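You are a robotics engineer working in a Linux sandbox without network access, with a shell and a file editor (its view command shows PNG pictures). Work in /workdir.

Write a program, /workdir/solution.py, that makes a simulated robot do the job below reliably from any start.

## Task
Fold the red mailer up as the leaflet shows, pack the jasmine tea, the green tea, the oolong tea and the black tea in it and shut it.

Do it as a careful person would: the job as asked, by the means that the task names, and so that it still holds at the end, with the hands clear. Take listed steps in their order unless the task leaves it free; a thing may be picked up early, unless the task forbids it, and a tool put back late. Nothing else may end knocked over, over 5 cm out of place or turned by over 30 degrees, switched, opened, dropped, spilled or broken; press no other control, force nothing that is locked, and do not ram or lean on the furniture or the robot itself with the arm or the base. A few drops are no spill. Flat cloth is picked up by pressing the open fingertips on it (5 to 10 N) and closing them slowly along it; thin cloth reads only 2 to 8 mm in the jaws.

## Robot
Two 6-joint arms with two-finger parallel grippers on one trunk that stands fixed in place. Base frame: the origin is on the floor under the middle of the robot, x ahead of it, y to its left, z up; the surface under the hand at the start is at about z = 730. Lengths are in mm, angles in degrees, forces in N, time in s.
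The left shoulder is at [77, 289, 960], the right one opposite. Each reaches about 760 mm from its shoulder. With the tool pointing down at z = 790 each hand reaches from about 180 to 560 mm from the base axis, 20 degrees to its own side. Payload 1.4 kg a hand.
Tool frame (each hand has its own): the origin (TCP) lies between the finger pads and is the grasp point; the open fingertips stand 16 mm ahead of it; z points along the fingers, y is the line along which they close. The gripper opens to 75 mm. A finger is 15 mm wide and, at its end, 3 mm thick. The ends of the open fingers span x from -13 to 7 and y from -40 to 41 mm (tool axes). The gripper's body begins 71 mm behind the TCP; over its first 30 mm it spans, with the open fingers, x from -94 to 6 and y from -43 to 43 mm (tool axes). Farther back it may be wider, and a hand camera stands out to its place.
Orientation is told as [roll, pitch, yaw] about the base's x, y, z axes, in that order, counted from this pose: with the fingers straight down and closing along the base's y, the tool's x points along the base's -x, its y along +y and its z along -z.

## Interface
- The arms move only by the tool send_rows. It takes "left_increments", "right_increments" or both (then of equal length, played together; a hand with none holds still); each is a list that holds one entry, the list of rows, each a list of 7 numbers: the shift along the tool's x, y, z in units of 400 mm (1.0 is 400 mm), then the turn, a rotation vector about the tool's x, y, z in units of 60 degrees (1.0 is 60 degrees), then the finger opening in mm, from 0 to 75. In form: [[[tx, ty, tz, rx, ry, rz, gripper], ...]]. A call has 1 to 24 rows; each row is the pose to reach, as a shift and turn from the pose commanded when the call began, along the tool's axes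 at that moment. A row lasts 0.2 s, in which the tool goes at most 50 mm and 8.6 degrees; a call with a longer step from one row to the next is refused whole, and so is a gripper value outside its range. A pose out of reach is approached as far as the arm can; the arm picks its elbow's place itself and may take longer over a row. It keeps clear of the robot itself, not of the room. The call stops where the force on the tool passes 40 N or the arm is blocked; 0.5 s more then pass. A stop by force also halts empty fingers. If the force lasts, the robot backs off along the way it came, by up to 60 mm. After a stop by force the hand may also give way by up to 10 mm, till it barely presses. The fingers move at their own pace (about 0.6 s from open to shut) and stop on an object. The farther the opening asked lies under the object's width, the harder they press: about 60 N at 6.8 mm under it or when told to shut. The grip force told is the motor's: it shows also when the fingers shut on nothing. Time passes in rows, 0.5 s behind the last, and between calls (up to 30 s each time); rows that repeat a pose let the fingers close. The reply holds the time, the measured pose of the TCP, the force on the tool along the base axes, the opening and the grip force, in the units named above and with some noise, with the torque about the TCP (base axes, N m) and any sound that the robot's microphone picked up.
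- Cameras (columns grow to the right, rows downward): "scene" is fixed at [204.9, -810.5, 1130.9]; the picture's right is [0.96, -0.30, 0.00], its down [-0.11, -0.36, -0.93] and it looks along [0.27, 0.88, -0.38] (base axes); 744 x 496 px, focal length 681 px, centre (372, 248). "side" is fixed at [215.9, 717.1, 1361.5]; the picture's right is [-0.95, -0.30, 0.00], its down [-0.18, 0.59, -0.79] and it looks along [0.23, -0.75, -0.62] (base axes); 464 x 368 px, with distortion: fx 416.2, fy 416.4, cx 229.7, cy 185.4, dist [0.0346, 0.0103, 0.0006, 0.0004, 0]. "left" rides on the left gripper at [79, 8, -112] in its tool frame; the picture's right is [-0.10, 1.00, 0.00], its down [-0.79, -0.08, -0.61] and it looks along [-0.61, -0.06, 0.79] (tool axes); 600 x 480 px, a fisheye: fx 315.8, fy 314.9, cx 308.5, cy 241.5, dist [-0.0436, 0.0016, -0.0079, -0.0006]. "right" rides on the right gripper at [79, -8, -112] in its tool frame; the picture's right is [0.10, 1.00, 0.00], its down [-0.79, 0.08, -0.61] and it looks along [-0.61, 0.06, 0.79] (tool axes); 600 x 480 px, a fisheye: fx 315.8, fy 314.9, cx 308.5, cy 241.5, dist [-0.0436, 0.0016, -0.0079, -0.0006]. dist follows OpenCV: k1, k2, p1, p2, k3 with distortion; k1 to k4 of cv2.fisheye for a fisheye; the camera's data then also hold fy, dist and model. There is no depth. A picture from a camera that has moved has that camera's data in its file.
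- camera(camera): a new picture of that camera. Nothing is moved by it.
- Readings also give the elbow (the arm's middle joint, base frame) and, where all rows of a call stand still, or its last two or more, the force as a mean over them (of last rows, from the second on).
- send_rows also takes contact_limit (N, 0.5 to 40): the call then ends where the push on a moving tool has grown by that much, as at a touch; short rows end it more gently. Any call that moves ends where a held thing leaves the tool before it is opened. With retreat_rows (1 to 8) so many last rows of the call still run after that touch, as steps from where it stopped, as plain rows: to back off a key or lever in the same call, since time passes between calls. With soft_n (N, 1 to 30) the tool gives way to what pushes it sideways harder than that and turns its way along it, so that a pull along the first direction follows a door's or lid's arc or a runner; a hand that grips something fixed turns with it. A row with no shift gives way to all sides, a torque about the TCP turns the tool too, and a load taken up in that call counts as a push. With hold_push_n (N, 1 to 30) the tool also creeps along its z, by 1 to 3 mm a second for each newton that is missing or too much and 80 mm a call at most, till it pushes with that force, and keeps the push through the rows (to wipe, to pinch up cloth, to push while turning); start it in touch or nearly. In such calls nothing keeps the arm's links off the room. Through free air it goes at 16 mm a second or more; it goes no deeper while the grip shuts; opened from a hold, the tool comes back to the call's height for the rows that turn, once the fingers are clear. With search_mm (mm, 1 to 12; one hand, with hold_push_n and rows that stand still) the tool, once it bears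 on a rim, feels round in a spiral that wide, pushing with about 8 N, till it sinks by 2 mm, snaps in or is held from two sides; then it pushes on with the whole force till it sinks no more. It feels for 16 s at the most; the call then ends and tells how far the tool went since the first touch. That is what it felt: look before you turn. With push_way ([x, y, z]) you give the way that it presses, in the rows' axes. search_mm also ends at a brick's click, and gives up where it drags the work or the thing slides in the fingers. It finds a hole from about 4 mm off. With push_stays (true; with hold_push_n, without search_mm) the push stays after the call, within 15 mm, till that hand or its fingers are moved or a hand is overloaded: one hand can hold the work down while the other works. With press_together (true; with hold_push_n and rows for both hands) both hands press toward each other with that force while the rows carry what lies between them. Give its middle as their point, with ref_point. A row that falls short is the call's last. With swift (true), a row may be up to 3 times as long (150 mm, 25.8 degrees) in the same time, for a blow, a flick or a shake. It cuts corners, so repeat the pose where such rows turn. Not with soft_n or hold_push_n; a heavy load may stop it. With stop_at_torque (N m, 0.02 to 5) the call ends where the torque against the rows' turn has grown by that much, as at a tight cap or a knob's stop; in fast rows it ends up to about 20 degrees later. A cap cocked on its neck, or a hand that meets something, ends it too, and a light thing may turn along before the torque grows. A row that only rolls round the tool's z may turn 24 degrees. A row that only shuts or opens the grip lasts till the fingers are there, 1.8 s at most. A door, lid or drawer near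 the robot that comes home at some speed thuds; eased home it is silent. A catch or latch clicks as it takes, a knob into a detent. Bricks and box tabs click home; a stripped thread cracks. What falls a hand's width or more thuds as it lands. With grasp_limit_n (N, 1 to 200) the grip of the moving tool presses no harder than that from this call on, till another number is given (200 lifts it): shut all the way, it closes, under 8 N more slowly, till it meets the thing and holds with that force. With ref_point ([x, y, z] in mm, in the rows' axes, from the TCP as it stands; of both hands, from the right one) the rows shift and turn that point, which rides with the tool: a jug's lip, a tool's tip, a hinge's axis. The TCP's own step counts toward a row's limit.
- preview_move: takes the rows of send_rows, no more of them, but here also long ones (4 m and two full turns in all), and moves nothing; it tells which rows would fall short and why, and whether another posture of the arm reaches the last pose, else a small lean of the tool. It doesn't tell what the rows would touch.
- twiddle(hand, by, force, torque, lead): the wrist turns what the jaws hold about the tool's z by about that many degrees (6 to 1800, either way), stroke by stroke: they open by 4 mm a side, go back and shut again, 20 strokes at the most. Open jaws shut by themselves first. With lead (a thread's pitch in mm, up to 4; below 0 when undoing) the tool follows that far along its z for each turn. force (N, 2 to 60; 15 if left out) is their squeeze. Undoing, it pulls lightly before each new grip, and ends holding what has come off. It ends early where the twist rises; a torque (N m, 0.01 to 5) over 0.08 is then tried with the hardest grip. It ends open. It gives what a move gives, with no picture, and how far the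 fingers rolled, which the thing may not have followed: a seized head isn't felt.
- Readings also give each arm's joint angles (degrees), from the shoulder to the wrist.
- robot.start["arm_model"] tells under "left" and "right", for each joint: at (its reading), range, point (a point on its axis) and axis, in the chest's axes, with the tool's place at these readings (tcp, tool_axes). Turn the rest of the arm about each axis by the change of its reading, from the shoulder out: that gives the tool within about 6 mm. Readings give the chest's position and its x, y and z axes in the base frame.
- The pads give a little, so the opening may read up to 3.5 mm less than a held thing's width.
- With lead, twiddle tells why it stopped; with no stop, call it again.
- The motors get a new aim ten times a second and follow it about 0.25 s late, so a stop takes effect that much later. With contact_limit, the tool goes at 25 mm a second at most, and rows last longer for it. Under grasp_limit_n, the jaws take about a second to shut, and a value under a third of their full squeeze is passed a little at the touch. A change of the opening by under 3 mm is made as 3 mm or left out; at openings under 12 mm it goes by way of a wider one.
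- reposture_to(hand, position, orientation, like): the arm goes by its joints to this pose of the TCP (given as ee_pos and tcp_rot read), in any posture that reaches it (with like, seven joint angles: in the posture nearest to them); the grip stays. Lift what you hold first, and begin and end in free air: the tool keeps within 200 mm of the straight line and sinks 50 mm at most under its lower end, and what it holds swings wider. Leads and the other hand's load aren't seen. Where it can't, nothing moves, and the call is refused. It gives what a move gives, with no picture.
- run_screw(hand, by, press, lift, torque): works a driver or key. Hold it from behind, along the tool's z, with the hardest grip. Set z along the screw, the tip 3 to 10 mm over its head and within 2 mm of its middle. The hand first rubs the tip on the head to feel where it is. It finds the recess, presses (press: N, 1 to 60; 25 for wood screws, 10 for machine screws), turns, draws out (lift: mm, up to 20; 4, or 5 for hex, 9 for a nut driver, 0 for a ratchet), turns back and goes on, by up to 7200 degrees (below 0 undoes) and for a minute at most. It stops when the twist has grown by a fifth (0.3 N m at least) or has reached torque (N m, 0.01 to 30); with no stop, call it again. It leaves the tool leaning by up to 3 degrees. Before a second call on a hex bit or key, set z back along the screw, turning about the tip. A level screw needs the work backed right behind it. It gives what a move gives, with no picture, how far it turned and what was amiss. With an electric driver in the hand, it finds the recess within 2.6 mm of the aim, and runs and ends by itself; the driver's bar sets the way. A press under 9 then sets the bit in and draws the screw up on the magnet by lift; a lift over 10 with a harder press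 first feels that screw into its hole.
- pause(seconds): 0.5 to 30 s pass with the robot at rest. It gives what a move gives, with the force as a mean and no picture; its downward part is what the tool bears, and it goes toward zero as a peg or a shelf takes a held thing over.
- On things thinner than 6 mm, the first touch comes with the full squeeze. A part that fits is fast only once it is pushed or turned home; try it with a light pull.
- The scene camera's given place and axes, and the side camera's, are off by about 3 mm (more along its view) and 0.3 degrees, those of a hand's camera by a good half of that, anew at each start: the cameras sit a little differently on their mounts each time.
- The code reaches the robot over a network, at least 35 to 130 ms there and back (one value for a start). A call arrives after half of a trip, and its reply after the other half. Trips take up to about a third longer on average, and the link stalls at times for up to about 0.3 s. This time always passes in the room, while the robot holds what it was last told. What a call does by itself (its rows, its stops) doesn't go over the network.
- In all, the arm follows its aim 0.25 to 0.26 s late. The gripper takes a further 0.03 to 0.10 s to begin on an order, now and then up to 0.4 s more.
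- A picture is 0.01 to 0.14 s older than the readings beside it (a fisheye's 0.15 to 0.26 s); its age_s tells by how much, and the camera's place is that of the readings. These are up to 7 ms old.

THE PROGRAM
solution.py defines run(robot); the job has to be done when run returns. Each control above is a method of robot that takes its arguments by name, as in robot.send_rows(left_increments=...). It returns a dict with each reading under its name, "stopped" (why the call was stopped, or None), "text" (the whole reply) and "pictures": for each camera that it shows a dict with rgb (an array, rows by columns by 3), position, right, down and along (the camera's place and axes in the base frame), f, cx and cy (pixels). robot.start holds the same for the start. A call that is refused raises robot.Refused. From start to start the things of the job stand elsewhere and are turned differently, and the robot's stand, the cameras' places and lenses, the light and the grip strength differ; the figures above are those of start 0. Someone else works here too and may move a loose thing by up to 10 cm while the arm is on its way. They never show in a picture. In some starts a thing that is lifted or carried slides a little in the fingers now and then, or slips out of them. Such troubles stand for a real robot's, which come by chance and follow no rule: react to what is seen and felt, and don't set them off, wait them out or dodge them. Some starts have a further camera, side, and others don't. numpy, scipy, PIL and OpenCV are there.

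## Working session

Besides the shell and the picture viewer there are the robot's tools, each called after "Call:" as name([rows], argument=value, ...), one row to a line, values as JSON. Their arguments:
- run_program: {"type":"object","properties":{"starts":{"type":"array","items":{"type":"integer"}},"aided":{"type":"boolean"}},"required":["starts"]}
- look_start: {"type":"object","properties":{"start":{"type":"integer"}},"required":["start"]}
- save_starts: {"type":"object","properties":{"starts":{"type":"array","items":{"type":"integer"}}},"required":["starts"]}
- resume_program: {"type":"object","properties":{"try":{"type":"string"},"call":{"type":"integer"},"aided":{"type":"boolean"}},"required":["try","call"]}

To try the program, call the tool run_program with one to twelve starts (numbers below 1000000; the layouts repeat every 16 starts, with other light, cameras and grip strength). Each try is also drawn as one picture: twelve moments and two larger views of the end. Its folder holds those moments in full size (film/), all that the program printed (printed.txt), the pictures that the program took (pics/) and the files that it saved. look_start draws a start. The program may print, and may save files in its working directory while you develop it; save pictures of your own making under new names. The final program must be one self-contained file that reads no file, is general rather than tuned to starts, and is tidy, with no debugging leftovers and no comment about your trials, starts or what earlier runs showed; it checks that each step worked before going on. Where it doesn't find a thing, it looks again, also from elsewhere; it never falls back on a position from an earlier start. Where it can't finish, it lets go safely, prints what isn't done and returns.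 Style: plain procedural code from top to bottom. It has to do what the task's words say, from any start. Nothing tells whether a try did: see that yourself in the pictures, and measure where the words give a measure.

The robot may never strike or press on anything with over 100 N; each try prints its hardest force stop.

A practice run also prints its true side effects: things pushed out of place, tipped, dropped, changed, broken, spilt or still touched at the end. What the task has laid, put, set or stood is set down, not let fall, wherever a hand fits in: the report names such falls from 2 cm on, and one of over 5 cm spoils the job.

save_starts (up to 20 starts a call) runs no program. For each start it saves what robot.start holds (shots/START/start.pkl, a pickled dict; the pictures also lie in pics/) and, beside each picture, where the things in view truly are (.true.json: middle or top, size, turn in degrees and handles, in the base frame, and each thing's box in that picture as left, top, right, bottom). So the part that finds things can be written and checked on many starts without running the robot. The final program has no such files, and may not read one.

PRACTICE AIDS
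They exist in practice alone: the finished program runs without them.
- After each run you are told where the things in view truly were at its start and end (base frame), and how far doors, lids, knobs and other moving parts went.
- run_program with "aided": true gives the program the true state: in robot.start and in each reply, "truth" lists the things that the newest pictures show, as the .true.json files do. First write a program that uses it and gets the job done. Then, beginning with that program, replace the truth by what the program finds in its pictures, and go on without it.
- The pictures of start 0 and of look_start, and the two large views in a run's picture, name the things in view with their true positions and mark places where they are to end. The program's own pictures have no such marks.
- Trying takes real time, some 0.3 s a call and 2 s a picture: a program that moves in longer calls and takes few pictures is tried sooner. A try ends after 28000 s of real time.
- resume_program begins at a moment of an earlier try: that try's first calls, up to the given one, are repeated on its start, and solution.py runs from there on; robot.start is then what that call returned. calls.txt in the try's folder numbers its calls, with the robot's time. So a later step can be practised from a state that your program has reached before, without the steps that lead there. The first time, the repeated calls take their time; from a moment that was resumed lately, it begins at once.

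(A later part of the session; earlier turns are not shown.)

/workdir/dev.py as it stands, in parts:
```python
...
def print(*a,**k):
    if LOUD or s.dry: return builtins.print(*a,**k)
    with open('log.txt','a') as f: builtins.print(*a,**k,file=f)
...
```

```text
truly, parts that move: red mailer right front ear turns from 90 (shut) to 0 (open) degrees: -0 at the start, -54 to 169.6 on the way, 89.5 at the end; red mailer right outer wall turns from 90 (shut) to 0 (open) degrees: -0 at the start, -3 to 90.4 on the way, 89.5 at the end; red mailer right wall top turns from 90 (shut) to 0 (open) degrees: 0 at the start, -2 to 90.6 on the way, 86.5 at the end; red mailer right inner wall turns from 90 (shut) to 0 (open) degrees: 0 at the start, 0 to 132 on the way, 92.8 at the end; red mailer front wall turns from 90 (shut) to 0 (open) degrees: 0 at the start, 0 to 160.9 on the way, 89.1 at the end; red mailer right back ear turns from 90 (shut) to 0 (open) degrees: 0 at the start, -1.4 to 170 on the way, 89.5 at the end; red mailer back wall turns from 90 (shut) to 0 (open) degrees: -0 at the start, -0.9 to 91.3 on the way, 91.3 at the end; red mailer left front ear turns from 90 (shut) to 0 (open) degrees: -0 at the start, -54 to 164.4 on the way, 89.5 at the end
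Trying again because the left hand has missed the left inner.
Trying again because the mailer has slid in the right hand.
The mailer is folded, packed and shut.

start 67: the program ran to its end; ended at 1083 s after 716 calls; force stops 1, the hardest at 40 N; side effects: none; picture: runs/133_start67/film.png
truly, at the start (base frame, mm): red mailer middle [396.0, 21.0, 731.0], turned -90.0 degrees; jasmine tea middle [573.0, 353.0, 740.0], turned -98.0 degrees; red mailer inside top [400.0, 21.0, 732.0], turned -90.0 degrees; green tea middle [296.0, -237.0, 740.0], turned -1.0 degrees; oolong tea middle [545.0, 238.0, 740.0], turned -115.0 degrees; black tea middle [443.0, -276.0, 740.0], turned -45.0 degrees; red mailer right front ear middle [313.0, -93.0, 731.0], turned to -0.0 degrees (shut 90.0, open 0.0); red mailer front wall middle [311.0, 21.0, 731.0], turned to 0.0 degrees (shut 90.0, open 0.0); red mailer right outer wall middle [397.0, -101.0, 731.0], turned to -0.0 degrees (shut 90.0, open 0.0); red mailer right wall top middle [397.0, -133.0, 731.0], turned to 0.0 degrees (shut 90.0, open 0.0); red mailer right inner wall middle [397.0, -164.0, 731.0], turned to 0.0 degrees (shut 90.0, open 0.0); red mailer right back ear middle [481.0, -93.0, 731.0], turned to 0.0 degrees (shut 90.0, open 0.0); red mailer left front ear middle [312.0, 135.0, 731.0], turned to -0.0 degrees (shut 90.0, open 0.0); red mailer back wall middle [482.0, 21.0, 731.0], turned to -0.0 degrees (shut 90.0, open 0.0); red mailer left outer wall middle [396.0, 142.0, 731.0], turned to -0.0 degrees (shut 90.0, open 0.0); red mailer left inner wall middle [396.0, 206.0, 731.0], turned to 0.0 degrees (shut 90.0, open 0.0)
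truly, at the end (base frame, mm): red mailer left wall top middle [408.0, 93.0, 790.0], turned to 86.7 degrees (shut 90.0, open 0.0); red mailer right wall top middle [385.0, -85.0, 790.0], turned to 86.5 degrees (shut 90.0, open 0.0); red mailer left outer wall middle [409.0, 96.0, 761.0], turned to 89.5 degrees (shut 90.0, open 0.0); red mailer left lid wing middle [407.0, 84.0, 766.0], turned to 95.0 degrees (shut 90.0, open 0.0); red mailer left inner wall middle [408.0, 89.0, 761.0], turned to 92.6 degrees (shut 90.0, open 0.0); red mailer right outer wall middle [385.0, -87.0, 761.0], turned to 89.5 degrees (shut 90.0, open 0.0); red mailer right lid wing middle [386.0, -78.0, 766.0], turned to 89.0 degrees (shut 90.0, open 0.0); red mailer right inner wall middle [385.0, -81.0, 761.0], turned to 92.8 degrees (shut 90.0, open 0.0); red mailer lid middle [397.0, 4.0, 788.0], turned to 91.0 degrees (shut 90.0, open 0.0); red mailer front wall middle [340.0, 11.0, 760.0], turned to 89.2 degrees (shut 90.0, open 0.0); red mailer tuck flap middle [343.0, 11.0, 759.0], turned to 88.7 degrees (shut 90.0, open 0.0); red mailer back wall middle [452.0, -3.0, 761.0], turned to 91.3 degrees (shut 90.0, open 0.0)
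truly, parts that move: red mailer right front ear turns from 90 (shut) to 0 (open) degrees: -0 at the start, -52.2 to 166.1 on the way, 89.5 at the end; red mailer front wall turns from 90 (shut) to 0 (open) degrees: 0 at the start, -0.2 to 160.2 on the way, 89.2 at the end; red mailer right outer wall turns from 90 (shut) to 0 (open) degrees: -0 at the start, -5.3 to 90.5 on the way, 89.5 at the end; red mailer right wall top turns from 90 (shut) to 0 (open) degrees: 0 at the start, -2.1 to 90.4 on the way, 86.5 at the end; red mailer right inner wall turns from 90 (shut) to 0 (open) degrees: 0 at the start, 0 to 135.9 on the way, 92.8 at the end; red mailer right back ear turns from 90 (shut) to 0 (open) degrees: 0 at the start, -1.4 to 171.7 on the way, 89.5 at the end; red mailer left front ear turns from 90 (shut) to 0 (open) degrees: -0 at the start, -52.2 to 164.6 on the way, 89.5 at the end; red mailer back wall turns from 90 (shut) to 0 (open) degrees: -0 at the start, -0.5 to 91.3 on the way, 91.3 at the end
The mailer is folded, packed and shut.

start 68: the program ran to its end; ended at 1020 s after 712 calls; force stops 1, the hardest at 47 N; side effects: none; picture: runs/133_start68/film.png
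truly, at the start (base frame, mm): red mailer middle [296.0, -53.0, 731.0], turned -99.0 degrees; jasmine tea middle [511.0, 282.0, 740.0], turned -83.0 degrees; red mailer inside top [300.0, -54.0, 732.0], turned -99.0 degrees; green tea middle [366.0, -350.0, 740.0], turned 116.0 degrees; oolong tea middle [469.0, 139.0, 740.0], turned -40.0 degrees; black tea middle [499.0, -331.0, 740.0], turned 33.0 degrees; red mailer left wall top middle [320.0, 99.0, 731.0], turned to 0.0 degrees (shut 90.0, open 0.0); red mailer left outer wall middle [315.0, 67.0, 731.0], turned to -0.0 degrees (shut 90.0, open 0.0); red mailer right back ear middle [362.0, -179.0, 731.0], turned to 0.0 degrees (shut 90.0, open 0.0); red mailer left inner wall middle [325.0, 130.0, 731.0], turned to 0.0 degrees (shut 90.0, open 0.0); red mailer right outer wall middle [277.0, -173.0, 731.0], turned to -0.0 degrees (shut 90.0, open 0.0); red mailer right wall top middle [273.0, -205.0, 731.0], turned to 0.0 degrees (shut 90.0, open 0.0); red mailer left back ear middle [397.0, 46.0, 731.0], turned to 0.0 degrees (shut 90.0, open 0.0); red mailer left front ear middle [231.0, 72.0, 731.0], turned to -0.0 degrees (shut 90.0, open 0.0); red mailer right inner wall middle [268.0, -236.0, 731.0], turned to 0.0 degrees (shut 90.0, open 0.0); red mailer right lid wing middle [449.0, -182.0, 731.0], turned to 0.0 degrees (shut 90.0, open 0.0)
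truly, at the end (base frame, mm): red mailer middle [382.0, 3.0, 731.0], turned -98.0 degrees; red mailer right wall top middle [369.0, -86.0, 790.0], turned to 86.3 degrees (shut 90.0, open 0.0); red mailer left wall top middle [395.0, 92.0, 790.0], turned to 87.7 degrees (shut 90.0, open 0.0); red mailer right outer wall middle [368.0, -88.0, 761.0], turned to 89.5 degrees (shut 90.0, open 0.0); red mailer left outer wall middle [395.0, 94.0, 761.0], turned to 89.5 degrees (shut 90.0, open 0.0); red mailer left lid wing middle [393.0, 83.0, 766.0], turned to 93.5 degrees (shut 90.0, open 0.0); red mailer right lid wing middle [370.0, -79.0, 766.0], turned to 89.2 degrees (shut 90.0, open 0.0); red mailer left inner wall middle [394.0, 88.0, 761.0], turned to 91.6 degrees (shut 90.0, open 0.0); red mailer right inner wall middle [369.0, -82.0, 761.0], turned to 93.0 degrees (shut 90.0, open 0.0); red mailer lid middle [382.0, 3.0, 788.0], turned to 91.0 degrees (shut 90.0, open 0.0); red mailer front wall middle [326.0, 11.0, 760.0], turned to 89.1 degrees (shut 90.0, open 0.0); red mailer tuck flap middle [328.0, 11.0, 759.0], turned to 88.7 degrees (shut 90.0, open 0.0); red mailer back wall middle [437.0, -5.0, 761.0], turned to 91.3 degrees (shut 90.0, open 0.0)
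truly, parts that move: red mailer left wall top turns from 90 (shut) to 0 (open) degrees: 0 at the start, -1.6 to 90.5 on the way, 87.7 at the end; red mailer left outer wall turns from 90 (shut) to 0 (open) degrees: -0 at the start, -2 to 90.5 on the way, 89.5 at the end; red mailer right back ear turns from 90 (shut) to 0 (open) degrees: 0 at the start, -1.7 to 171.6 on the way, 89.5 at the end; red mailer left inner wall turns from 90 (shut) to 0 (open) degrees: 0 at the start, 0 to 137 on the way, 91.6 at the end; red mailer right outer wall turns from 90 (shut) to 0 (open) degrees: -0 at the start, -2.8 to 90.5 on the way, 89.5 at the end; red mailer right wall top turns from 90 (shut) to 0 (open) degrees: 0 at the start, -2.2 to 90.5 on the way, 86.3 at the end; red mailer left back ear turns from 90 (shut) to 0 (open) degrees: 0 at the start, -1.2 to 158.7 on the way, 89.5 at the end; red mailer left front ear turns from 90 (shut) to 0 (open) degrees: -0 at the start, -59.8 to 169.2 on the way, 89.5 at the end
The mailer is folded, packed and shut.

start 69: the program ran to its end; ended at 1080 s after 739 calls; force stops 0; side effects: none; picture: runs/133_start69/film.png
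truly, at the start (base frame, mm): red mailer middle [415.0, 71.0, 731.0], turned -120.0 degrees; jasmine tea middle [356.0, 379.0, 740.0], turned 64.0 degrees; red mailer inside top [418.0, 69.0, 732.0], turned -120.0 degrees; green tea middle [425.0, -173.0, 740.0], turned 81.0 degrees; oolong tea middle [625.0, 275.0, 740.0], turned 138.0 degrees; black tea middle [582.0, -200.0, 740.0], turned -122.0 degrees; red mailer left front ear middle [399.0, 212.0, 731.0], turned to -0.0 degrees (shut 90.0, open 0.0); red mailer right front ear middle [285.0, 14.0, 731.0], turned to -0.0 degrees (shut 90.0, open 0.0); red mailer front wall middle [341.0, 114.0, 731.0], turned to 0.0 degrees (shut 90.0, open 0.0); red mailer right wall top middle [338.0, -62.0, 731.0], turned to 0.0 degrees (shut 90.0, open 0.0); red mailer right inner wall middle [323.0, -89.0, 731.0], turned to 0.0 degrees (shut 90.0, open 0.0); red mailer right outer wall middle [354.0, -34.0, 731.0], turned to -0.0 degrees (shut 90.0, open 0.0); red mailer left outer wall middle [476.0, 177.0, 731.0], turned to -0.0 degrees (shut 90.0, open 0.0); red mailer left wall top middle [492.0, 204.0, 731.0], turned to 0.0 degrees (shut 90.0, open 0.0); red mailer left inner wall middle [507.0, 232.0, 731.0], turned to 0.0 degrees (shut 90.0, open 0.0); red mailer right back ear middle [431.0, -69.0, 731.0], turned to 0.0 degrees (shut 90.0, open 0.0)
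truly, at the end (base frame, mm): red mailer left wall top middle [402.0, 90.0, 790.0], turned to 83.6 degrees (shut 90.0, open 0.0); red mailer right wall top middle [380.0, -87.0, 790.0], turned to 86.5 degrees (shut 90.0, open 0.0); red mailer left outer wall middle [403.0, 93.0, 761.0], turned to 89.6 degrees (shut 90.0, open 0.0); red mailer left lid wing middle [401.0, 82.0, 766.0], turned to 94.1 degrees (shut 90.0, open 0.0); red mailer left inner wall middle [402.0, 87.0, 762.0], turned to 95.7 degrees (shut 90.0, open 0.0); red mailer right outer wall middle [380.0, -90.0, 761.0], turned to 89.5 degrees (shut 90.0, open 0.0); red mailer right lid wing middle [381.0, -80.0, 766.0], turned to 89.0 degrees (shut 90.0, open 0.0); red mailer right inner wall middle [380.0, -84.0, 761.0], turned to 92.7 degrees (shut 90.0, open 0.0); red mailer lid middle [391.0, 2.0, 788.0], turned to 91.0 degrees (shut 90.0, open 0.0); red mailer front wall middle [335.0, 9.0, 760.0], turned to 89.1 degrees (shut 90.0, open 0.0); red mailer tuck flap middle [337.0, 8.0, 759.0], turned to 88.7 degrees (shut 90.0, open 0.0)
truly, parts that move: red mailer left front ear turns from 90 (shut) to 0 (open) degrees: -0 at the start, -50.1 to 165 on the way, 89.5 at the end; red mailer right front ear turns from 90 (shut) to 0 (open) degrees: -0 at the start, -50.1 to 168.4 on the way, 89.5 at the end; red mailer front wall turns from 90 (shut) to 0 (open) degrees: 0 at the start, 0 to 159.6 on the way, 89.1 at the end; red mailer right wall top turns from 90 (shut) to 0 (open) degrees: 0 at the start, -1.8 to 90.3 on the way, 86.5 at the end; red mailer right inner wall turns from 90 (shut) to 0 (open) degrees: 0 at the start, 0 to 138.9 on the way, 92.7 at the end; red mailer right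 outer wall turns from 90 (shut) to 0 (open) degrees: -0 at the start, -4.4 to 90.5 on the way, 89.5 at the end; red mailer left outer wall turns from 90 (shut) to 0 (open) degrees: -0 at the start, -2 to 90.5 on the way, 89.6 at the end; red mailer left wall top turns from 90 (shut) to 0 (open) degrees: 0 at the start, -1.5 to 86.5 on the way, 83.6 at the end
Trying again because the move ended early: stopped in row 4 (right hand): the held thing left the tool; the commanded pose is now the measured one.
The mailer is folded, packed and shut.

start 70: the program ran to its end; ended at 1016 s after 694 calls; force stops 0; side effects: none; picture: runs/133_start70/film.png
truly, at the start (base frame, mm): red mailer middle [377.0, -31.0, 731.0], turned -88.0 degrees; jasmine tea middle [469.0, 258.0, 740.0], turned -90.0 degrees; red mailer inside top [381.0, -31.0, 732.0], turned -88.0 degrees; green tea middle [577.0, -320.0, 740.0], turned -141.0 degrees; oolong tea middle [625.0, 261.0, 740.0], turned 128.0 degrees; black tea middle [279.0, -320.0, 740.0], turned -158.0 degrees; red mailer right outer wall middle [381.0, -153.0, 731.0], turned to -0.0 degrees (shut 90.0, open 0.0); red mailer right wall top middle [382.0, -185.0, 731.0], turned to 0.0 degrees (shut 90.0, open 0.0); red mailer right front ear middle [296.0, -148.0, 731.0], turned to -0.0 degrees (shut 90.0, open 0.0); red mailer right inner wall middle [383.0, -216.0, 731.0], turned to 0.0 degrees (shut 90.0, open 0.0); red mailer right back ear middle [464.0, -142.0, 731.0], turned to 0.0 degrees (shut 90.0, open 0.0); red mailer front wall middle [291.0, -34.0, 731.0], turned to 0.0 degrees (shut 90.0, open 0.0); red mailer back wall middle [462.0, -28.0, 731.0], turned to -0.0 degrees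 (shut 90.0, open 0.0); red mailer right lid wing middle [551.0, -129.0, 731.0], turned to 0.0 degrees (shut 90.0, open 0.0); red mailer lid middle [546.0, -26.0, 731.0], turned to -0.0 degrees (shut 90.0, open 0.0); red mailer left outer wall middle [373.0, 90.0, 731.0], turned to -0.0 degrees (shut 90.0, open 0.0)
truly, at the end (base frame, mm): red mailer left wall top middle [391.0, 96.0, 790.0], turned to 88.4 degrees (shut 90.0, open 0.0); red mailer right wall top middle [371.0, -81.0, 790.0], turned to 86.3 degrees (shut 90.0, open 0.0); red mailer left outer wall middle [391.0, 99.0, 761.0], turned to 89.5 degrees (shut 90.0, open 0.0); red mailer left lid wing middle [389.0, 87.0, 766.0], turned to 95.5 degrees (shut 90.0, open 0.0); red mailer left inner wall middle [390.0, 93.0, 761.0], turned to 90.9 degrees (shut 90.0, open 0.0); red mailer right outer wall middle [370.0, -84.0, 761.0], turned to 89.5 degrees (shut 90.0, open 0.0); red mailer right lid wing middle [371.0, -74.0, 766.0], turned to 91.3 degrees (shut 90.0, open 0.0); red mailer right inner wall middle [371.0, -78.0, 761.0], turned to 93.0 degrees (shut 90.0, open 0.0); red mailer lid middle [381.0, 7.0, 788.0], turned to 91.0 degrees (shut 90.0, open 0.0); red mailer front wall middle [324.0, 14.0, 760.0], turned to 89.1 degrees (shut 90.0, open 0.0); red mailer tuck flap middle [327.0, 14.0, 759.0], turned to 88.7 degrees (shut 90.0, open 0.0); red mailer back wall middle [436.0, 1.0, 761.0], turned to 91.3 degrees (shut 90.0, open 0.0)
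truly, parts that move: red mailer right outer wall turns from 90 (shut) to 0 (open) degrees: -0 at the start, -5.3 to 90.5 on the way, 89.5 at the end; red mailer right wall top turns from 90 (shut) to 0 (open) degrees: 0 at the start, -2.2 to 90.3 on the way, 86.3 at the end; red mailer right front ear turns from 90 (shut) to 0 (open) degrees: -0 at the start, -54 to 169.1 on the way, 89.5 at the end; red mailer right inner wall turns from 90 (shut) to 0 (open) degrees: 0 at the start, 0 to 136.9 on the way, 93 at the end; red mailer right back ear turns from 90 (shut) to 0 (open) degrees: 0 at the start, -1.5 to 165.5 on the way, 89.5 at the end; red mailer front wall turns from 90 (shut) to 0 (open) degrees: 0 at the start, 0 to 161 on the way, 89.1 at the end; red mailer back wall turns from 90 (shut) to 0 (open) degrees: -0 at the start, -0.5 to 91.3 on the way, 91.3 at the end; red mailer right lid wing turns from 90 (shut) to 0 (open) degrees: 0 at the start, -2.7 to 169 on the way, 91.3 at the end
The mailer is folded, packed and shut.

start 71: the program ran to its end; ended at 1062 s after 731 calls; force stops 0; side effects: none; picture: runs/133_start71/film.png
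truly, at the start (base frame, mm): red mailer middle [512.0, 68.0, 731.0], turned 35.0 degrees; jasmine tea middle [379.0, 385.0, 740.0], turned -9.0 degrees; red mailer inside top [510.0, 71.0, 732.0], turned 35.0 degrees; green tea middle [518.0, -226.0, 740.0], turned -66.0 degrees; oolong tea middle [485.0, 439.0, 740.0], turned 48.0 degrees; black tea middle [648.0, -211.0, 740.0], turned 121.0 degrees; red mailer left inner wall middle [361.0, -39.0, 731.0], turned to 0.0 degrees (shut 90.0, open 0.0); red mailer left wall top middle [387.0, -21.0, 731.0], turned to -0.0 degrees (shut 90.0, open 0.0); red mailer left outer wall middle [413.0, -2.0, 731.0], turned to -0.0 degrees (shut 90.0, open 0.0); red mailer left front ear middle [467.0, -67.0, 731.0], turned to -0.0 degrees (shut 90.0, open 0.0); red mailer left back ear middle [371.0, 71.0, 731.0], turned to 0.0 degrees (shut 90.0, open 0.0); red mailer left lid wing middle [329.0, 148.0, 731.0], turned to 0.0 degrees (shut 90.0, open 0.0); red mailer lid middle [414.0, 207.0, 731.0], turned to -0.0 degrees (shut 90.0, open 0.0); red mailer tuck flap middle [368.0, 272.0, 731.0], turned to -0.0 degrees (shut 90.0, open 0.0); red mailer back wall middle [463.0, 138.0, 731.0], turned to -0.0 degrees (shut 90.0, open 0.0); red mailer front wall middle [561.0, -2.0, 731.0], turned to 0.0 degrees (shut 90.0, open 0.0)
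truly, at the end (base frame, mm): red mailer left wall top middle [404.0, 96.0, 790.0], turned to 88.3 degrees (shut 90.0, open 0.0); red mailer right wall top middle [372.0, -81.0, 790.0], turned to 82.2 degrees (shut 90.0, open 0.0); red mailer left outer wall middle [404.0, 98.0, 761.0], turned to 89.5 degrees (shut 90.0, open 0.0); red mailer left lid wing middle [402.0, 88.0, 766.0], turned to 92.5 degrees (shut 90.0, open 0.0); red mailer left inner wall middle [403.0, 92.0, 761.0], turned to 91.0 degrees (shut 90.0, open 0.0); red mailer right outer wall middle [372.0, -83.0, 761.0], turned to 89.6 degrees (shut 90.0, open 0.0); red mailer right lid wing middle [373.0, -73.0, 766.0], turned to 90.6 degrees (shut 90.0, open 0.0); red mailer right inner wall middle [373.0, -77.0, 762.0], turned to 97.1 degrees (shut 90.0, open 0.0); red mailer lid middle [388.0, 7.0, 788.0], turned to 91.0 degrees (shut 90.0, open 0.0); red mailer front wall middle [332.0, 17.0, 760.0], turned to 89.1 degrees (shut 90.0, open 0.0); red mailer tuck flap middle [335.0, 17.0, 759.0], turned to 88.7 degrees (shut 90.0, open 0.0)
truly, parts that move: red mailer left inner wall turns from 90 (shut) to 0 (open) degrees: 0 at the start, 0 to 131.5 on the way, 91 at the end; red mailer left wall top turns from 90 (shut) to 0 (open) degrees: -0 at the start, -1.6 to 94.8 on the way, 88.3 at the end; red mailer left outer wall turns from 90 (shut) to 0 (open) degrees: -0 at the start, -0.9 to 90.5 on the way, 89.5 at the end; red mailer left front ear turns from 90 (shut) to 0 (open) degrees: -0 at the start, -58.3 to 170.1 on the way, 89.5 at the end; red mailer left back ear turns from 90 (shut) to 0 (open) degrees: 0 at the start, -1.4 to 155.2 on the way, 89.6 at the end; red mailer left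 lid wing turns from 90 (shut) to 0 (open) degrees: 0 at the start, -16.6 to 172 on the way, 92.5 at the end; red mailer lid turns from 90 (shut) to 0 (open) degrees: -0 at the start, -5.3 to 91 on the way, 91 at the end; red mailer tuck flap turns from 90 (shut) to 0 (open) degrees: -0 at the start, -0 to 159.5 on the way, 88.7 at the end
The mailer is folded, packed and shut.

start 72: the program ran to its end; ended at 1269 s after 858 calls; force stops 2, the hardest at 47 N; side effects: none; picture: runs/133_start72/film.png
truly, at the start (base frame, mm): red mailer middle [325.0, 32.0, 731.0], turned -118.0 degrees; jasmine tea middle [497.0, 277.0, 740.0], turned 107.0 degrees; red mailer inside top [328.0, 30.0, 732.0], turned -118.0 degrees; green tea middle [315.0, -230.0, 740.0], turned 30.0 degrees; oolong tea middle [270.0, 315.0, 740.0], turned -53.0 degrees; black tea middle [414.0, -290.0, 740.0], turned -119.0 degrees; red mailer right back ear middle [345.0, -108.0, 731.0], turned to 0.0 degrees (shut 90.0, open 0.0); red mailer right outer wall middle [267.0, -75.0, 731.0], turned to -0.0 degrees (shut 90.0, open 0.0); red mailer right wall top middle [252.0, -103.0, 731.0], turned to 0.0 degrees (shut 90.0, open 0.0); red mailer right inner wall middle [237.0, -131.0, 731.0], turned to 0.0 degrees (shut 90.0, open 0.0); red mailer back wall middle [400.0, -8.0, 731.0], turned to -0.0 degrees (shut 90.0, open 0.0); red mailer right lid wing middle [426.0, -140.0, 731.0], turned to 0.0 degrees (shut 90.0, open 0.0); red mailer left front ear middle [305.0, 172.0, 731.0], turned to -0.0 degrees (shut 90.0, open 0.0); red mailer front wall middle [250.0, 73.0, 731.0], turned to 0.0 degrees (shut 90.0, open 0.0); red mailer right front ear middle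 [197.0, -28.0, 731.0], turned to -0.0 degrees (shut 90.0, open 0.0); red mailer left outer wall middle [382.0, 139.0, 731.0], turned to -0.0 degrees (shut 90.0, open 0.0)
truly, at the end (base frame, mm): red mailer left wall top middle [370.0, 98.0, 790.0], turned to 87.8 degrees (shut 90.0, open 0.0); red mailer right wall top middle [345.0, -79.0, 790.0], turned to 86.3 degrees (shut 90.0, open 0.0); red mailer left outer wall middle [371.0, 100.0, 761.0], turned to 89.5 degrees (shut 90.0, open 0.0); red mailer left lid wing middle [369.0, 89.0, 766.0], turned to 93.9 degrees (shut 90.0, open 0.0); red mailer left inner wall middle [370.0, 94.0, 761.0], turned to 91.5 degrees (shut 90.0, open 0.0); red mailer right outer wall middle [345.0, -82.0, 761.0], turned to 89.5 degrees (shut 90.0, open 0.0); red mailer right lid wing middle [346.0, -73.0, 766.0], turned to 89.0 degrees (shut 90.0, open 0.0); red mailer right inner wall middle [346.0, -76.0, 761.0], turned to 92.9 degrees (shut 90.0, open 0.0); red mailer lid middle [358.0, 9.0, 788.0], turned to 91.0 degrees (shut 90.0, open 0.0); red mailer front wall middle [302.0, 17.0, 760.0], turned to 89.2 degrees (shut 90.0, open 0.0); red mailer tuck flap middle [305.0, 17.0, 759.0], turned to 90.6 degrees (shut 90.0, open 0.0); red mailer back wall middle [413.0, 1.0, 761.0], turned to 91.3 degrees (shut 90.0, open 0.0)
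truly, parts that move: red mailer right back ear turns from 90 (shut) to 0 (open) degrees: 0 at the start, -1.4 to 171.9 on the way, 89.5 at the end; red mailer right outer wall turns from 90 (shut) to 0 (open) degrees: -0 at the start, -8 to 90.5 on the way, 89.5 at the end; red mailer right wall top turns from 90 (shut) to 0 (open) degrees: 0 at the start, -2.2 to 90.5 on the way, 86.3 at the end; red mailer right inner wall turns from 90 (shut) to 0 (open) degrees: 0 at the start, 0 to 136.8 on the way, 92.9 at the end; red mailer back wall turns from 90 (shut) to 0 (open) degrees: -0 at the start, -0.7 to 91.3 on the way, 91.3 at the end; red mailer right lid wing turns from 90 (shut) to 0 (open) degrees: 0 at the start, -1.8 to 166.1 on the way, 89 at the end; red mailer left front ear turns from 90 (shut) to 0 (open) degrees: -0 at the start, -79.3 to 172 on the way, 89.5 at the end; red mailer front wall turns from 90 (shut) to 0 (open) degrees: 0 at the start, 0 to 165.8 on the way, 89.2 at the end
Trying again because the move ended early: stopped in row 6 (left hand): the force on the tool passed its limit at 47 N (the readings are from after the stop); the commanded pose is now the measured one.
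Trying again because the finger has slipped off the tuck flap.
Trying again because the crease of the lid stands at only 68 degrees.
The mailer is folded, packed and shut.

start 73: the program ran to its end; ended at 1084 s after 729 calls; force stops 1, the hardest at 41 N; side effects: none; picture: runs/133_start73/film.png
truly, at the start (base frame, mm): red mailer middle [412.0, -80.0, 731.0], turned -87.0 degrees; jasmine tea middle [514.0, 211.0, 740.0], turned 100.0 degrees; red mailer inside top [416.0, -80.0, 732.0], turned -87.0 degrees; green tea middle [384.0, -367.0, 740.0], turned -18.0 degrees; oolong tea middle [308.0, 197.0, 740.0], turned -148.0 degrees; black tea middle [532.0, -325.0, 740.0], turned 164.0 degrees; red mailer left front ear middle [322.0, 30.0, 731.0], turned to -0.0 degrees (shut 90.0, open 0.0); red mailer left inner wall middle [402.0, 105.0, 731.0], turned to 0.0 degrees (shut 90.0, open 0.0); red mailer left wall top middle [404.0, 74.0, 731.0], turned to 0.0 degrees (shut 90.0, open 0.0); red mailer left outer wall middle [406.0, 42.0, 731.0], turned to -0.0 degrees (shut 90.0, open 0.0); red mailer right front ear middle [334.0, -198.0, 731.0], turned to -0.0 degrees (shut 90.0, open 0.0); red mailer front wall middle [327.0, -84.0, 731.0], turned to 0.0 degrees (shut 90.0, open 0.0); red mailer left back ear middle [490.0, 38.0, 731.0], turned to 0.0 degrees (shut 90.0, open 0.0); red mailer right outer wall middle [418.0, -201.0, 731.0], turned to -0.0 degrees (shut 90.0, open 0.0); red mailer right wall top middle [420.0, -233.0, 731.0], turned to 0.0 degrees (shut 90.0, open 0.0); red mailer right inner wall middle [422.0, -265.0, 731.0], turned to 0.0 degrees (shut 90.0, open 0.0)
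truly, at the end (base frame, mm): red mailer left wall top middle [397.0, 99.0, 790.0], turned to 87.9 degrees (shut 90.0, open 0.0); red mailer right wall top middle [376.0, -79.0, 790.0], turned to 88.0 degrees (shut 90.0, open 0.0); red mailer left outer wall middle [398.0, 101.0, 761.0], turned to 89.5 degrees (shut 90.0, open 0.0); red mailer left lid wing middle [396.0, 90.0, 766.0], turned to 93.2 degrees (shut 90.0, open 0.0); red mailer left inner wall middle [397.0, 95.0, 761.0], turned to 91.4 degrees (shut 90.0, open 0.0); red mailer right outer wall middle [376.0, -82.0, 761.0], turned to 89.5 degrees (shut 90.0, open 0.0); red mailer right lid wing middle [377.0, -71.0, 766.0], turned to 91.3 degrees (shut 90.0, open 0.0); red mailer right inner wall middle [377.0, -76.0, 761.0], turned to 91.3 degrees (shut 90.0, open 0.0); red mailer lid middle [387.0, 10.0, 788.0], turned to 91.0 degrees (shut 90.0, open 0.0); red mailer front wall middle [330.0, 16.0, 760.0], turned to 89.1 degrees (shut 90.0, open 0.0); red mailer tuck flap middle [333.0, 16.0, 759.0], turned to 88.7 degrees (shut 90.0, open 0.0); red mailer back wall middle [442.0, 3.0, 761.0], turned to 91.3 degrees (shut 90.0, open 0.0)
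truly, parts that move: red mailer left front ear turns from 90 (shut) to 0 (open) degrees: -0 at the start, -58.3 to 165.1 on the way, 89.5 at the end; red mailer left inner wall turns from 90 (shut) to 0 (open) degrees: 0 at the start, 0 to 131.3 on the way, 91.4 at the end; red mailer left wall top turns from 90 (shut) to 0 (open) degrees: 0 at the start, -1.6 to 92.4 on the way, 87.9 at the end; red mailer left outer wall turns from 90 (shut) to 0 (open) degrees: -0 at the start, -1.9 to 90.4 on the way, 89.5 at the end; red mailer right front ear turns from 90 (shut) to 0 (open) degrees: -0 at the start, -58.3 to 172 on the way, 89.5 at the end; red mailer front wall turns from 90 (shut) to 0 (open) degrees: 0 at the start, 0 to 162.2 on the way, 89.1 at the end; red mailer left back ear turns from 90 (shut) to 0 (open) degrees: 0 at the start, -1.3 to 154.9 on the way, 89.6 at the end; red mailer right outer wall turns from 90 (shut) to 0 (open) degrees: -0 at the start, -0.9 to 90.5 on the way, 89.5 at the end
The mailer is folded, packed and shut.

start 74: the program ran to its end; ended at 1077 s after 714 calls; force stops 1, the hardest at 50 N; side effects: none; picture: runs/133_start74/film.png
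truly, at the start (base frame, mm): red mailer middle [429.0, -10.0, 731.0], turned -104.0 degrees; jasmine tea middle [498.0, 382.0, 740.0], turned -92.0 degrees; red mailer inside top [433.0, -11.0, 732.0], turned -104.0 degrees; green tea middle [570.0, -277.0, 740.0], turned -25.0 degrees; oolong tea middle [486.0, 298.0, 740.0], turned -105.0 degrees; black tea middle [475.0, -250.0, 740.0], turned 130.0 degrees; red mailer right front ear middle [320.0, -100.0, 731.0], turned to -0.0 degrees (shut 90.0, open 0.0); red mailer right outer wall middle [399.0, -128.0, 731.0], turned to -0.0 degrees (shut 90.0, open 0.0); red mailer front wall middle [347.0, 11.0, 731.0], turned to 0.0 degrees (shut 90.0, open 0.0); red mailer right wall top middle [391.0, -159.0, 731.0], turned to 0.0 degrees (shut 90.0, open 0.0); red mailer right inner wall middle [384.0, -190.0, 731.0], turned to 0.0 degrees (shut 90.0, open 0.0); red mailer right back ear middle [483.0, -141.0, 731.0], turned to 0.0 degrees (shut 90.0, open 0.0); red mailer left front ear middle [376.0, 121.0, 731.0], turned to -0.0 degrees (shut 90.0, open 0.0); red mailer back wall middle [512.0, -31.0, 731.0], turned to -0.0 degrees (shut 90.0, open 0.0); red mailer left outer wall middle [459.0, 108.0, 731.0], turned to -0.0 degrees (shut 90.0, open 0.0); red mailer left wall top middle [467.0, 139.0, 731.0], turned to 0.0 degrees (shut 90.0, open 0.0)
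truly, at the end (base frame, mm): red mailer left wall top middle [388.0, 96.0, 790.0], turned to 86.7 degrees (shut 90.0, open 0.0); red mailer right wall top middle [364.0, -81.0, 790.0], turned to 86.6 degrees (shut 90.0, open 0.0); red mailer left outer wall middle [388.0, 99.0, 761.0], turned to 89.5 degrees (shut 90.0, open 0.0); red mailer left lid wing middle [386.0, 87.0, 766.0], turned to 94.2 degrees (shut 90.0, open 0.0); red mailer left inner wall middle [387.0, 93.0, 761.0], turned to 92.5 degrees (shut 90.0, open 0.0); red mailer right outer wall middle [364.0, -84.0, 761.0], turned to 89.5 degrees (shut 90.0, open 0.0); red mailer right lid wing middle [365.0, -74.0, 766.0], turned to 89.0 degrees (shut 90.0, open 0.0); red mailer right inner wall middle [365.0, -78.0, 761.0], turned to 92.6 degrees (shut 90.0, open 0.0); red mailer lid middle [376.0, 7.0, 788.0], turned to 91.0 degrees (shut 90.0, open 0.0); red mailer front wall middle [320.0, 15.0, 760.0], turned to 89.1 degrees (shut 90.0, open 0.0); red mailer tuck flap middle [322.0, 15.0, 759.0], turned to 88.7 degrees (shut 90.0, open 0.0); red mailer back wall middle [431.0, 0.0, 761.0], turned to 91.3 degrees (shut 90.0, open 0.0)
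truly, parts that move: red mailer right front ear turns from 90 (shut) to 0 (open) degrees: -0 at the start, -57.5 to 166 on the way, 89.5 at the end; red mailer right outer wall turns from 90 (shut) to 0 (open) degrees: -0 at the start, -3.3 to 90.5 on the way, 89.5 at the end; red mailer front wall turns from 90 (shut) to 0 (open) degrees: 0 at the start, 0 to 161.9 on the way, 89.1 at the end; red mailer right wall top turns from 90 (shut) to 0 (open) degrees: 0 at the start, -2.3 to 90.3 on the way, 86.6 at the end; red mailer right inner wall turns from 90 (shut) to 0 (open) degrees: 0 at the start, 0 to 137.2 on the way, 92.6 at the end; red mailer right back ear turns from 90 (shut) to 0 (open) degrees: 0 at the start, -1.6 to 165.9 on the way, 89.5 at the end; red mailer left front ear turns from 90 (shut) to 0 (open) degrees: -0 at the start, -57.5 to 166.7 on the way, 89.5 at the end; red mailer back wall turns from 90 (shut) to 0 (open) degrees: -0 at the start, -0.6 to 91.3 on the way, 91.3 at the end
The mailer is folded, packed and shut.

start 75: the program ran to its end; ended at 1210 s after 816 calls; force stops 0; side effects: none; picture: runs/133_start75/film.png
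truly, at the start (base frame, mm): red mailer middle [363.0, -151.0, 731.0], turned -67.0 degrees; jasmine tea middle [445.0, 68.0, 740.0], turned 155.0 degrees; red mailer inside top [367.0, -149.0, 732.0], turned -67.0 degrees; green tea middle [374.0, -422.0, 740.0], turned -23.0 degrees; oolong tea middle [433.0, 241.0, 740.0], turned 141.0 degrees; black tea middle [242.0, -378.0, 740.0], turned 160.0 degrees; red mailer right front ear middle [329.0, -288.0, 731.0], turned to -0.0 degrees (shut 90.0, open 0.0); red mailer right outer wall middle [410.0, -263.0, 731.0], turned to -0.0 degrees (shut 90.0, open 0.0); red mailer front wall middle [284.0, -184.0, 731.0], turned to 0.0 degrees (shut 90.0, open 0.0); red mailer right wall top middle [422.0, -293.0, 731.0], turned to 0.0 degrees (shut 90.0, open 0.0); red mailer right inner wall middle [434.0, -322.0, 731.0], turned to 0.0 degrees (shut 90.0, open 0.0); red mailer right back ear middle [484.0, -224.0, 731.0], turned to 0.0 degrees (shut 90.0, open 0.0); red mailer back wall middle [442.0, -118.0, 731.0], turned to -0.0 degrees (shut 90.0, open 0.0); red mailer left front ear middle [241.0, -78.0, 731.0], turned to -0.0 degrees (shut 90.0, open 0.0); red mailer left outer wall middle [316.0, -39.0, 731.0], turned to -0.0 degrees (shut 90.0, open 0.0); red mailer right lid wing middle [561.0, -181.0, 731.0], turned to 0.0 degrees (shut 90.0, open 0.0)
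truly, at the end (base frame, mm): red mailer left wall top middle [408.0, 93.0, 790.0], turned to 83.4 degrees (shut 90.0, open 0.0); red mailer right wall top middle [385.0, -84.0, 790.0], turned to 86.8 degrees (shut 90.0, open 0.0); red mailer left outer wall middle [409.0, 96.0, 761.0], turned to 89.6 degrees (shut 90.0, open 0.0); red mailer left lid wing middle [407.0, 84.0, 766.0], turned to 95.1 degrees (shut 90.0, open 0.0); red mailer left inner wall middle [408.0, 90.0, 762.0], turned to 95.8 degrees (shut 90.0, open 0.0); red mailer right outer wall middle [385.0, -87.0, 761.0], turned to 89.5 degrees (shut 90.0, open 0.0); red mailer right lid wing middle [386.0, -77.0, 766.0], turned to 90.7 degrees (shut 90.0, open 0.0); red mailer right inner wall middle [386.0, -81.0, 761.0], turned to 92.5 degrees (shut 90.0, open 0.0); red mailer lid middle [397.0, 5.0, 788.0], turned to 91.0 degrees (shut 90.0, open 0.0); red mailer front wall middle [341.0, 12.0, 760.0], turned to 89.1 degrees (shut 90.0, open 0.0); red mailer tuck flap middle [343.0, 12.0, 759.0], turned to 88.7 degrees (shut 90.0, open 0.0); red mailer back wall middle [452.0, -2.0, 761.0], turned to 91.3 degrees (shut 90.0, open 0.0)
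truly, parts that move: red mailer right front ear turns from 90 (shut) to 0 (open) degrees: -0 at the start, -48.3 to 167.5 on the way, 89.5 at the end; red mailer right outer wall turns from 90 (shut) to 0 (open) degrees: -0 at the start, -3.8 to 90.5 on the way, 89.5 at the end; red mailer front wall turns from 90 (shut) to 0 (open) degrees: 0 at the start, 0 to 159 on the way, 89.1 at the end; red mailer right wall top turns from 90 (shut) to 0 (open) degrees: 0 at the start, -2.2 to 90.9 on the way, 86.8 at the end; red mailer right inner wall turns from 90 (shut) to 0 (open) degrees: 0 at the start, 0 to 136.3 on the way, 92.5 at the end; red mailer right back ear turns from 90 (shut) to 0 (open) degrees: 0 at the start, -1.3 to 172 on the way, 89.5 at the end; red mailer back wall turns from 90 (shut) to 0 (open) degrees: -0 at the start, -0.4 to 91.3 on the way, 91.3 at the end; red mailer left front ear turns from 90 (shut) to 0 (open) degrees: -0 at the start, -48.3 to 165.1 on the way, 89.5 at the end
Trying again because the crease of the right inner stands at only 21 degrees.
Trying again because the crease of the left inner stands at only 19 degrees.
The mailer is folded, packed and shut.
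```

```bash
cd /workdir; cp solution.py old/solution_133.py; ls runs/133_start65; cat runs/133_start65/printed.txt; grep -n -i -E "stop|force|limit" runs/133_start65/calls.txt | head -20; sed -n 1,5p runs/133_start65/calls.txt; wc -l runs/133_start65/calls.txt
```

```text
calls.txt
film
film.png
pics
printed.txt
solution.py
Trying again because the crease of the left inner stands at only 18 degrees.
Trying again because the crease of the front stands at only 15 degrees.
Trying again because the mailer has slid in the right hand.
Trying again because the left wall is not between the jaws.
Trying again because the hands would meet.
Trying again because the hands would meet.
Stopped because the hands would meet. Not done: roll in the left wall, roll in the right wall, pack the jasmine tea, pack the green tea, pack the oolong tea, pack the black tea, fold the flaps of the lid, fold the last wing, shut the lid.
1 0.8 s reposture_to
2 1.6 s reposture_to
3 4.2 s send_rows
4 6.4 s send_rows
5 6.5 s camera
719 runs/133_start65/calls.txt
```

View /workdir/runs/133_start65/film.png

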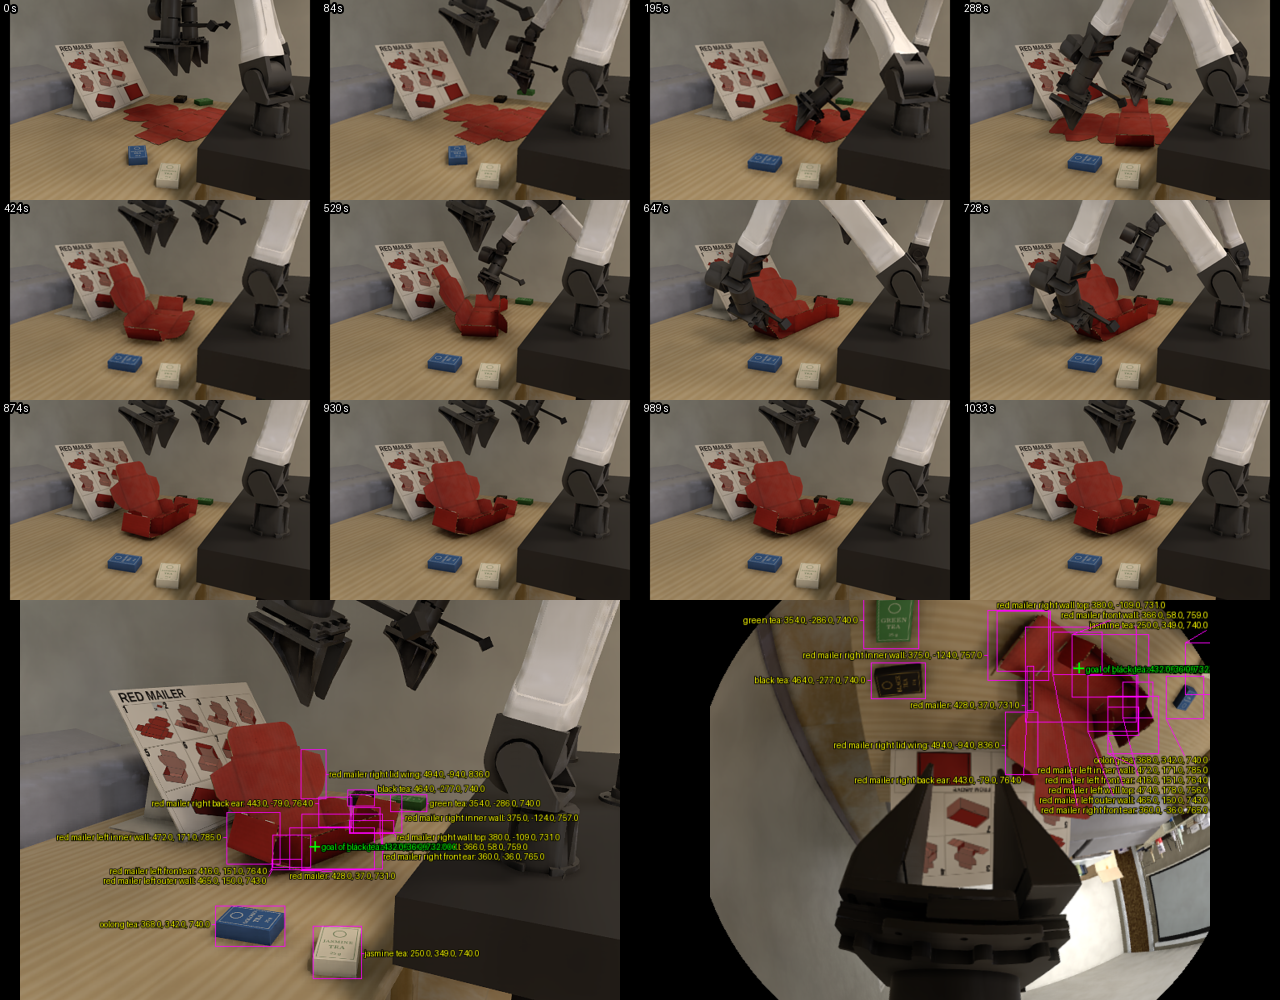

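```bash
cd /workdir; python - <<'E'
import re
L=[l.split() for l in open('runs/133_start65/calls.txt')]
out=[];prev=None
for l in L:
    n,t,k=int(l[0]),float(l[1]),l[3]
    if n>=300 and n<620: out.append('%d:%.0f%s'%(n,t,{'send_rows':'','camera':'c','pause':'p','reposture_to':'R'}[k]))
print(' '.join(out))
E
ls runs/133_start65/pics/*.png | xargs -n1 basename | tr '\n' ' ' | sed 's/.png//g' | cut -c1-3500
```

```text
300:446 301:449 302:449c 303:450c 304:450c 305:452 306:453 307:455 308:456 309:457 310:459 311:462 312:464 313:465 314:467 315:468 316:469 317:473 318:474 319:476 320:478 321:479 322:480 323:483 324:485 325:487 326:489 327:490 328:490c 329:490c 330:490c 331:493 332:494 333:496 334:497 335:499 336:500 337:501 338:502 339:504 340:506 341:508 342:508c 343:508c 344:508c 345:511 346:514 347:517 348:518 349:520 350:522 351:522c 352:522c 353:522c 354:526 355:528 356:529 357:529c 358:529c 359:529c 360:534 361:536 362:537 363:538 364:540 365:541 366:543 367:544 368:546 369:547 370:548 371:549 372:551 373:552 374:552c 375:553c 376:553c 377:554R 378:555R 379:556 380:558 381:559 382:561 383:564 384:567 385:570 386:570c 387:573 388:573c 389:575 390:577 391:578c 392:580 393:580c 394:583 395:583c 396:583c 397:590 398:590c 399:590c 400:590c 401:593 402:594 403:595p 404:596 405:597 406:598 407:598c 408:599c 409:599c 410:604 411:605 412:607 413:608 414:610 415:611 416:612 417:614 418:615 419:616 420:618 421:620 422:620c 423:620c 424:620c 425:624 426:625 427:626 428:630 429:630c 430:630c 431:630c 432:633 433:634 434:636p 435:637 436:638 437:639 438:641 439:643 440:646 441:647 442:647c 443:647c 444:647c 445:651 446:653 447:654 448:656 449:657 450:658 451:660 452:661 453:662 454:663 455:665 456:665c 457:665c 458:665c 459:668 460:669 461:671 462:672 463:674 464:675 465:676 466:677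 467:678 468:680 469:680c 470:680c 471:680c 472:686 473:688 474:689 475:691 476:692 477:693 478:695 479:696 480:698 481:699 482:700 483:702 484:702 485:704 486:706 487:706c 488:706c 489:706c 490:711 491:713 492:714 493:715 494:716 495:717 496:719 497:722 498:723 499:724 500:724c 501:725c 502:725c 503:728 504:728c 505:728c 506:728c 507:731 508:732 509:734p 510:735 511:736 512:738 513:740 514:742 515:745 516:746 517:747 518:753 519:753c 520:753c 521:753c 522:755 523:756 524:758 525:759 526:760 527:761 528:762 529:763 530:764 531:766 532:767 533:768 534:770 535:775 536:776R 537:778 538:778 539:779 540:781p 541:782 542:783 543:785p 544:786 545:787 546:788p 547:790 548:790 549:792p 550:794 551:796 552:797R 553:799 554:800 555:802 556:807 557:808R 558:810 559:811 560:812 561:814p 562:815 563:816 564:817p 565:818 566:819 567:821p 568:822 569:823 570:825p 571:826 572:827 573:828p 574:829 575:830 576:832p 577:833 578:834 579:836p 580:837 581:838 582:840p 583:841 584:842 585:843p 586:844R 587:845R 588:846 589:847 590:849 591:850 592:854 593:858 594:861 595:861c 596:864 597:864c 598:866 599:868 600:869c 601:871 602:872c 603:874 604:874c 605:874c 606:880 607:880c 608:880c 609:880c 610:883 611:884 612:886p 613:886 614:888 615:890 616:890c 617:890c 618:890c 619:893
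000_left 000_right 000_scene 000_side 006_scene 007_side 008_scene 009_side 011_left 014_left 016_left 019_left 021_left 024_left 028_right 030_right 033_right 035_right 038_right 040_right 043_scene 044_side 045_scene 046_side 049_left 050_right 056_right 070_right 074_left 088_left 090_scene 091_side 092_left 110_scene 111_side 112_left 120_left 122_left 125_right 128_right 130_scene 131_side 133_scene 134_side 135_left 152_scene 153_side 154_left 156_scene 157_side 158_left 170_scene 171_side 172_left 173_right 175_scene 176_side 177_right 197_scene 198_side 199_right 201_scene 202_side 203_right 217_scene 218_side 219_left 220_right 224_scene 225_side 226_left 245_scene 246_side 247_left 249_scene 250_side 251_left 266_scene 267_side 268_left 273_scene 274_side 275_left 301_scene 302_side 303_left 313_left 315_left 319_right 321_right 323_scene 324_side 326_scene 327_side 328_right 335_scene 336_side 337_left 362_scene 363_side 364_left 376_scene 377_side 378_left 385_scene 386_side 387_left 391_scene 392_side 393_left 408_scene 409_side 410_left 420_left 422_left 425_right 427_right 430_scene 431_side 433_scene 434_side 435_right 442_scene 443_side 444_left 457_scene 458_side 459_left 464_scene 465_side 466_left 477_scene 478_side 479_right 491_scene 492_side 493_right 504_scene 505_side 506_right 522_scene 523_side 524_right 535_scene 536_side 537_right 539_scene 540_side 541_right 554_scene 555_side 556_left 632_left 634_left 637_right 639_right 641_scene 642_side 644_scene 645_side 646_right 653_scene 654_side 655_left 672_left 674_left 677_right 679_right 681_scene 682_side 684_scene 685_side 686_right 693_scene 694_side 695_left 697_scene 698_side 699_left 715_left 717_left 720_right 722_right 724_scene 725_side 727_scene 728_side 729_right 736_scene 737_side 738_left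 740_scene 741_side 742_left 
```

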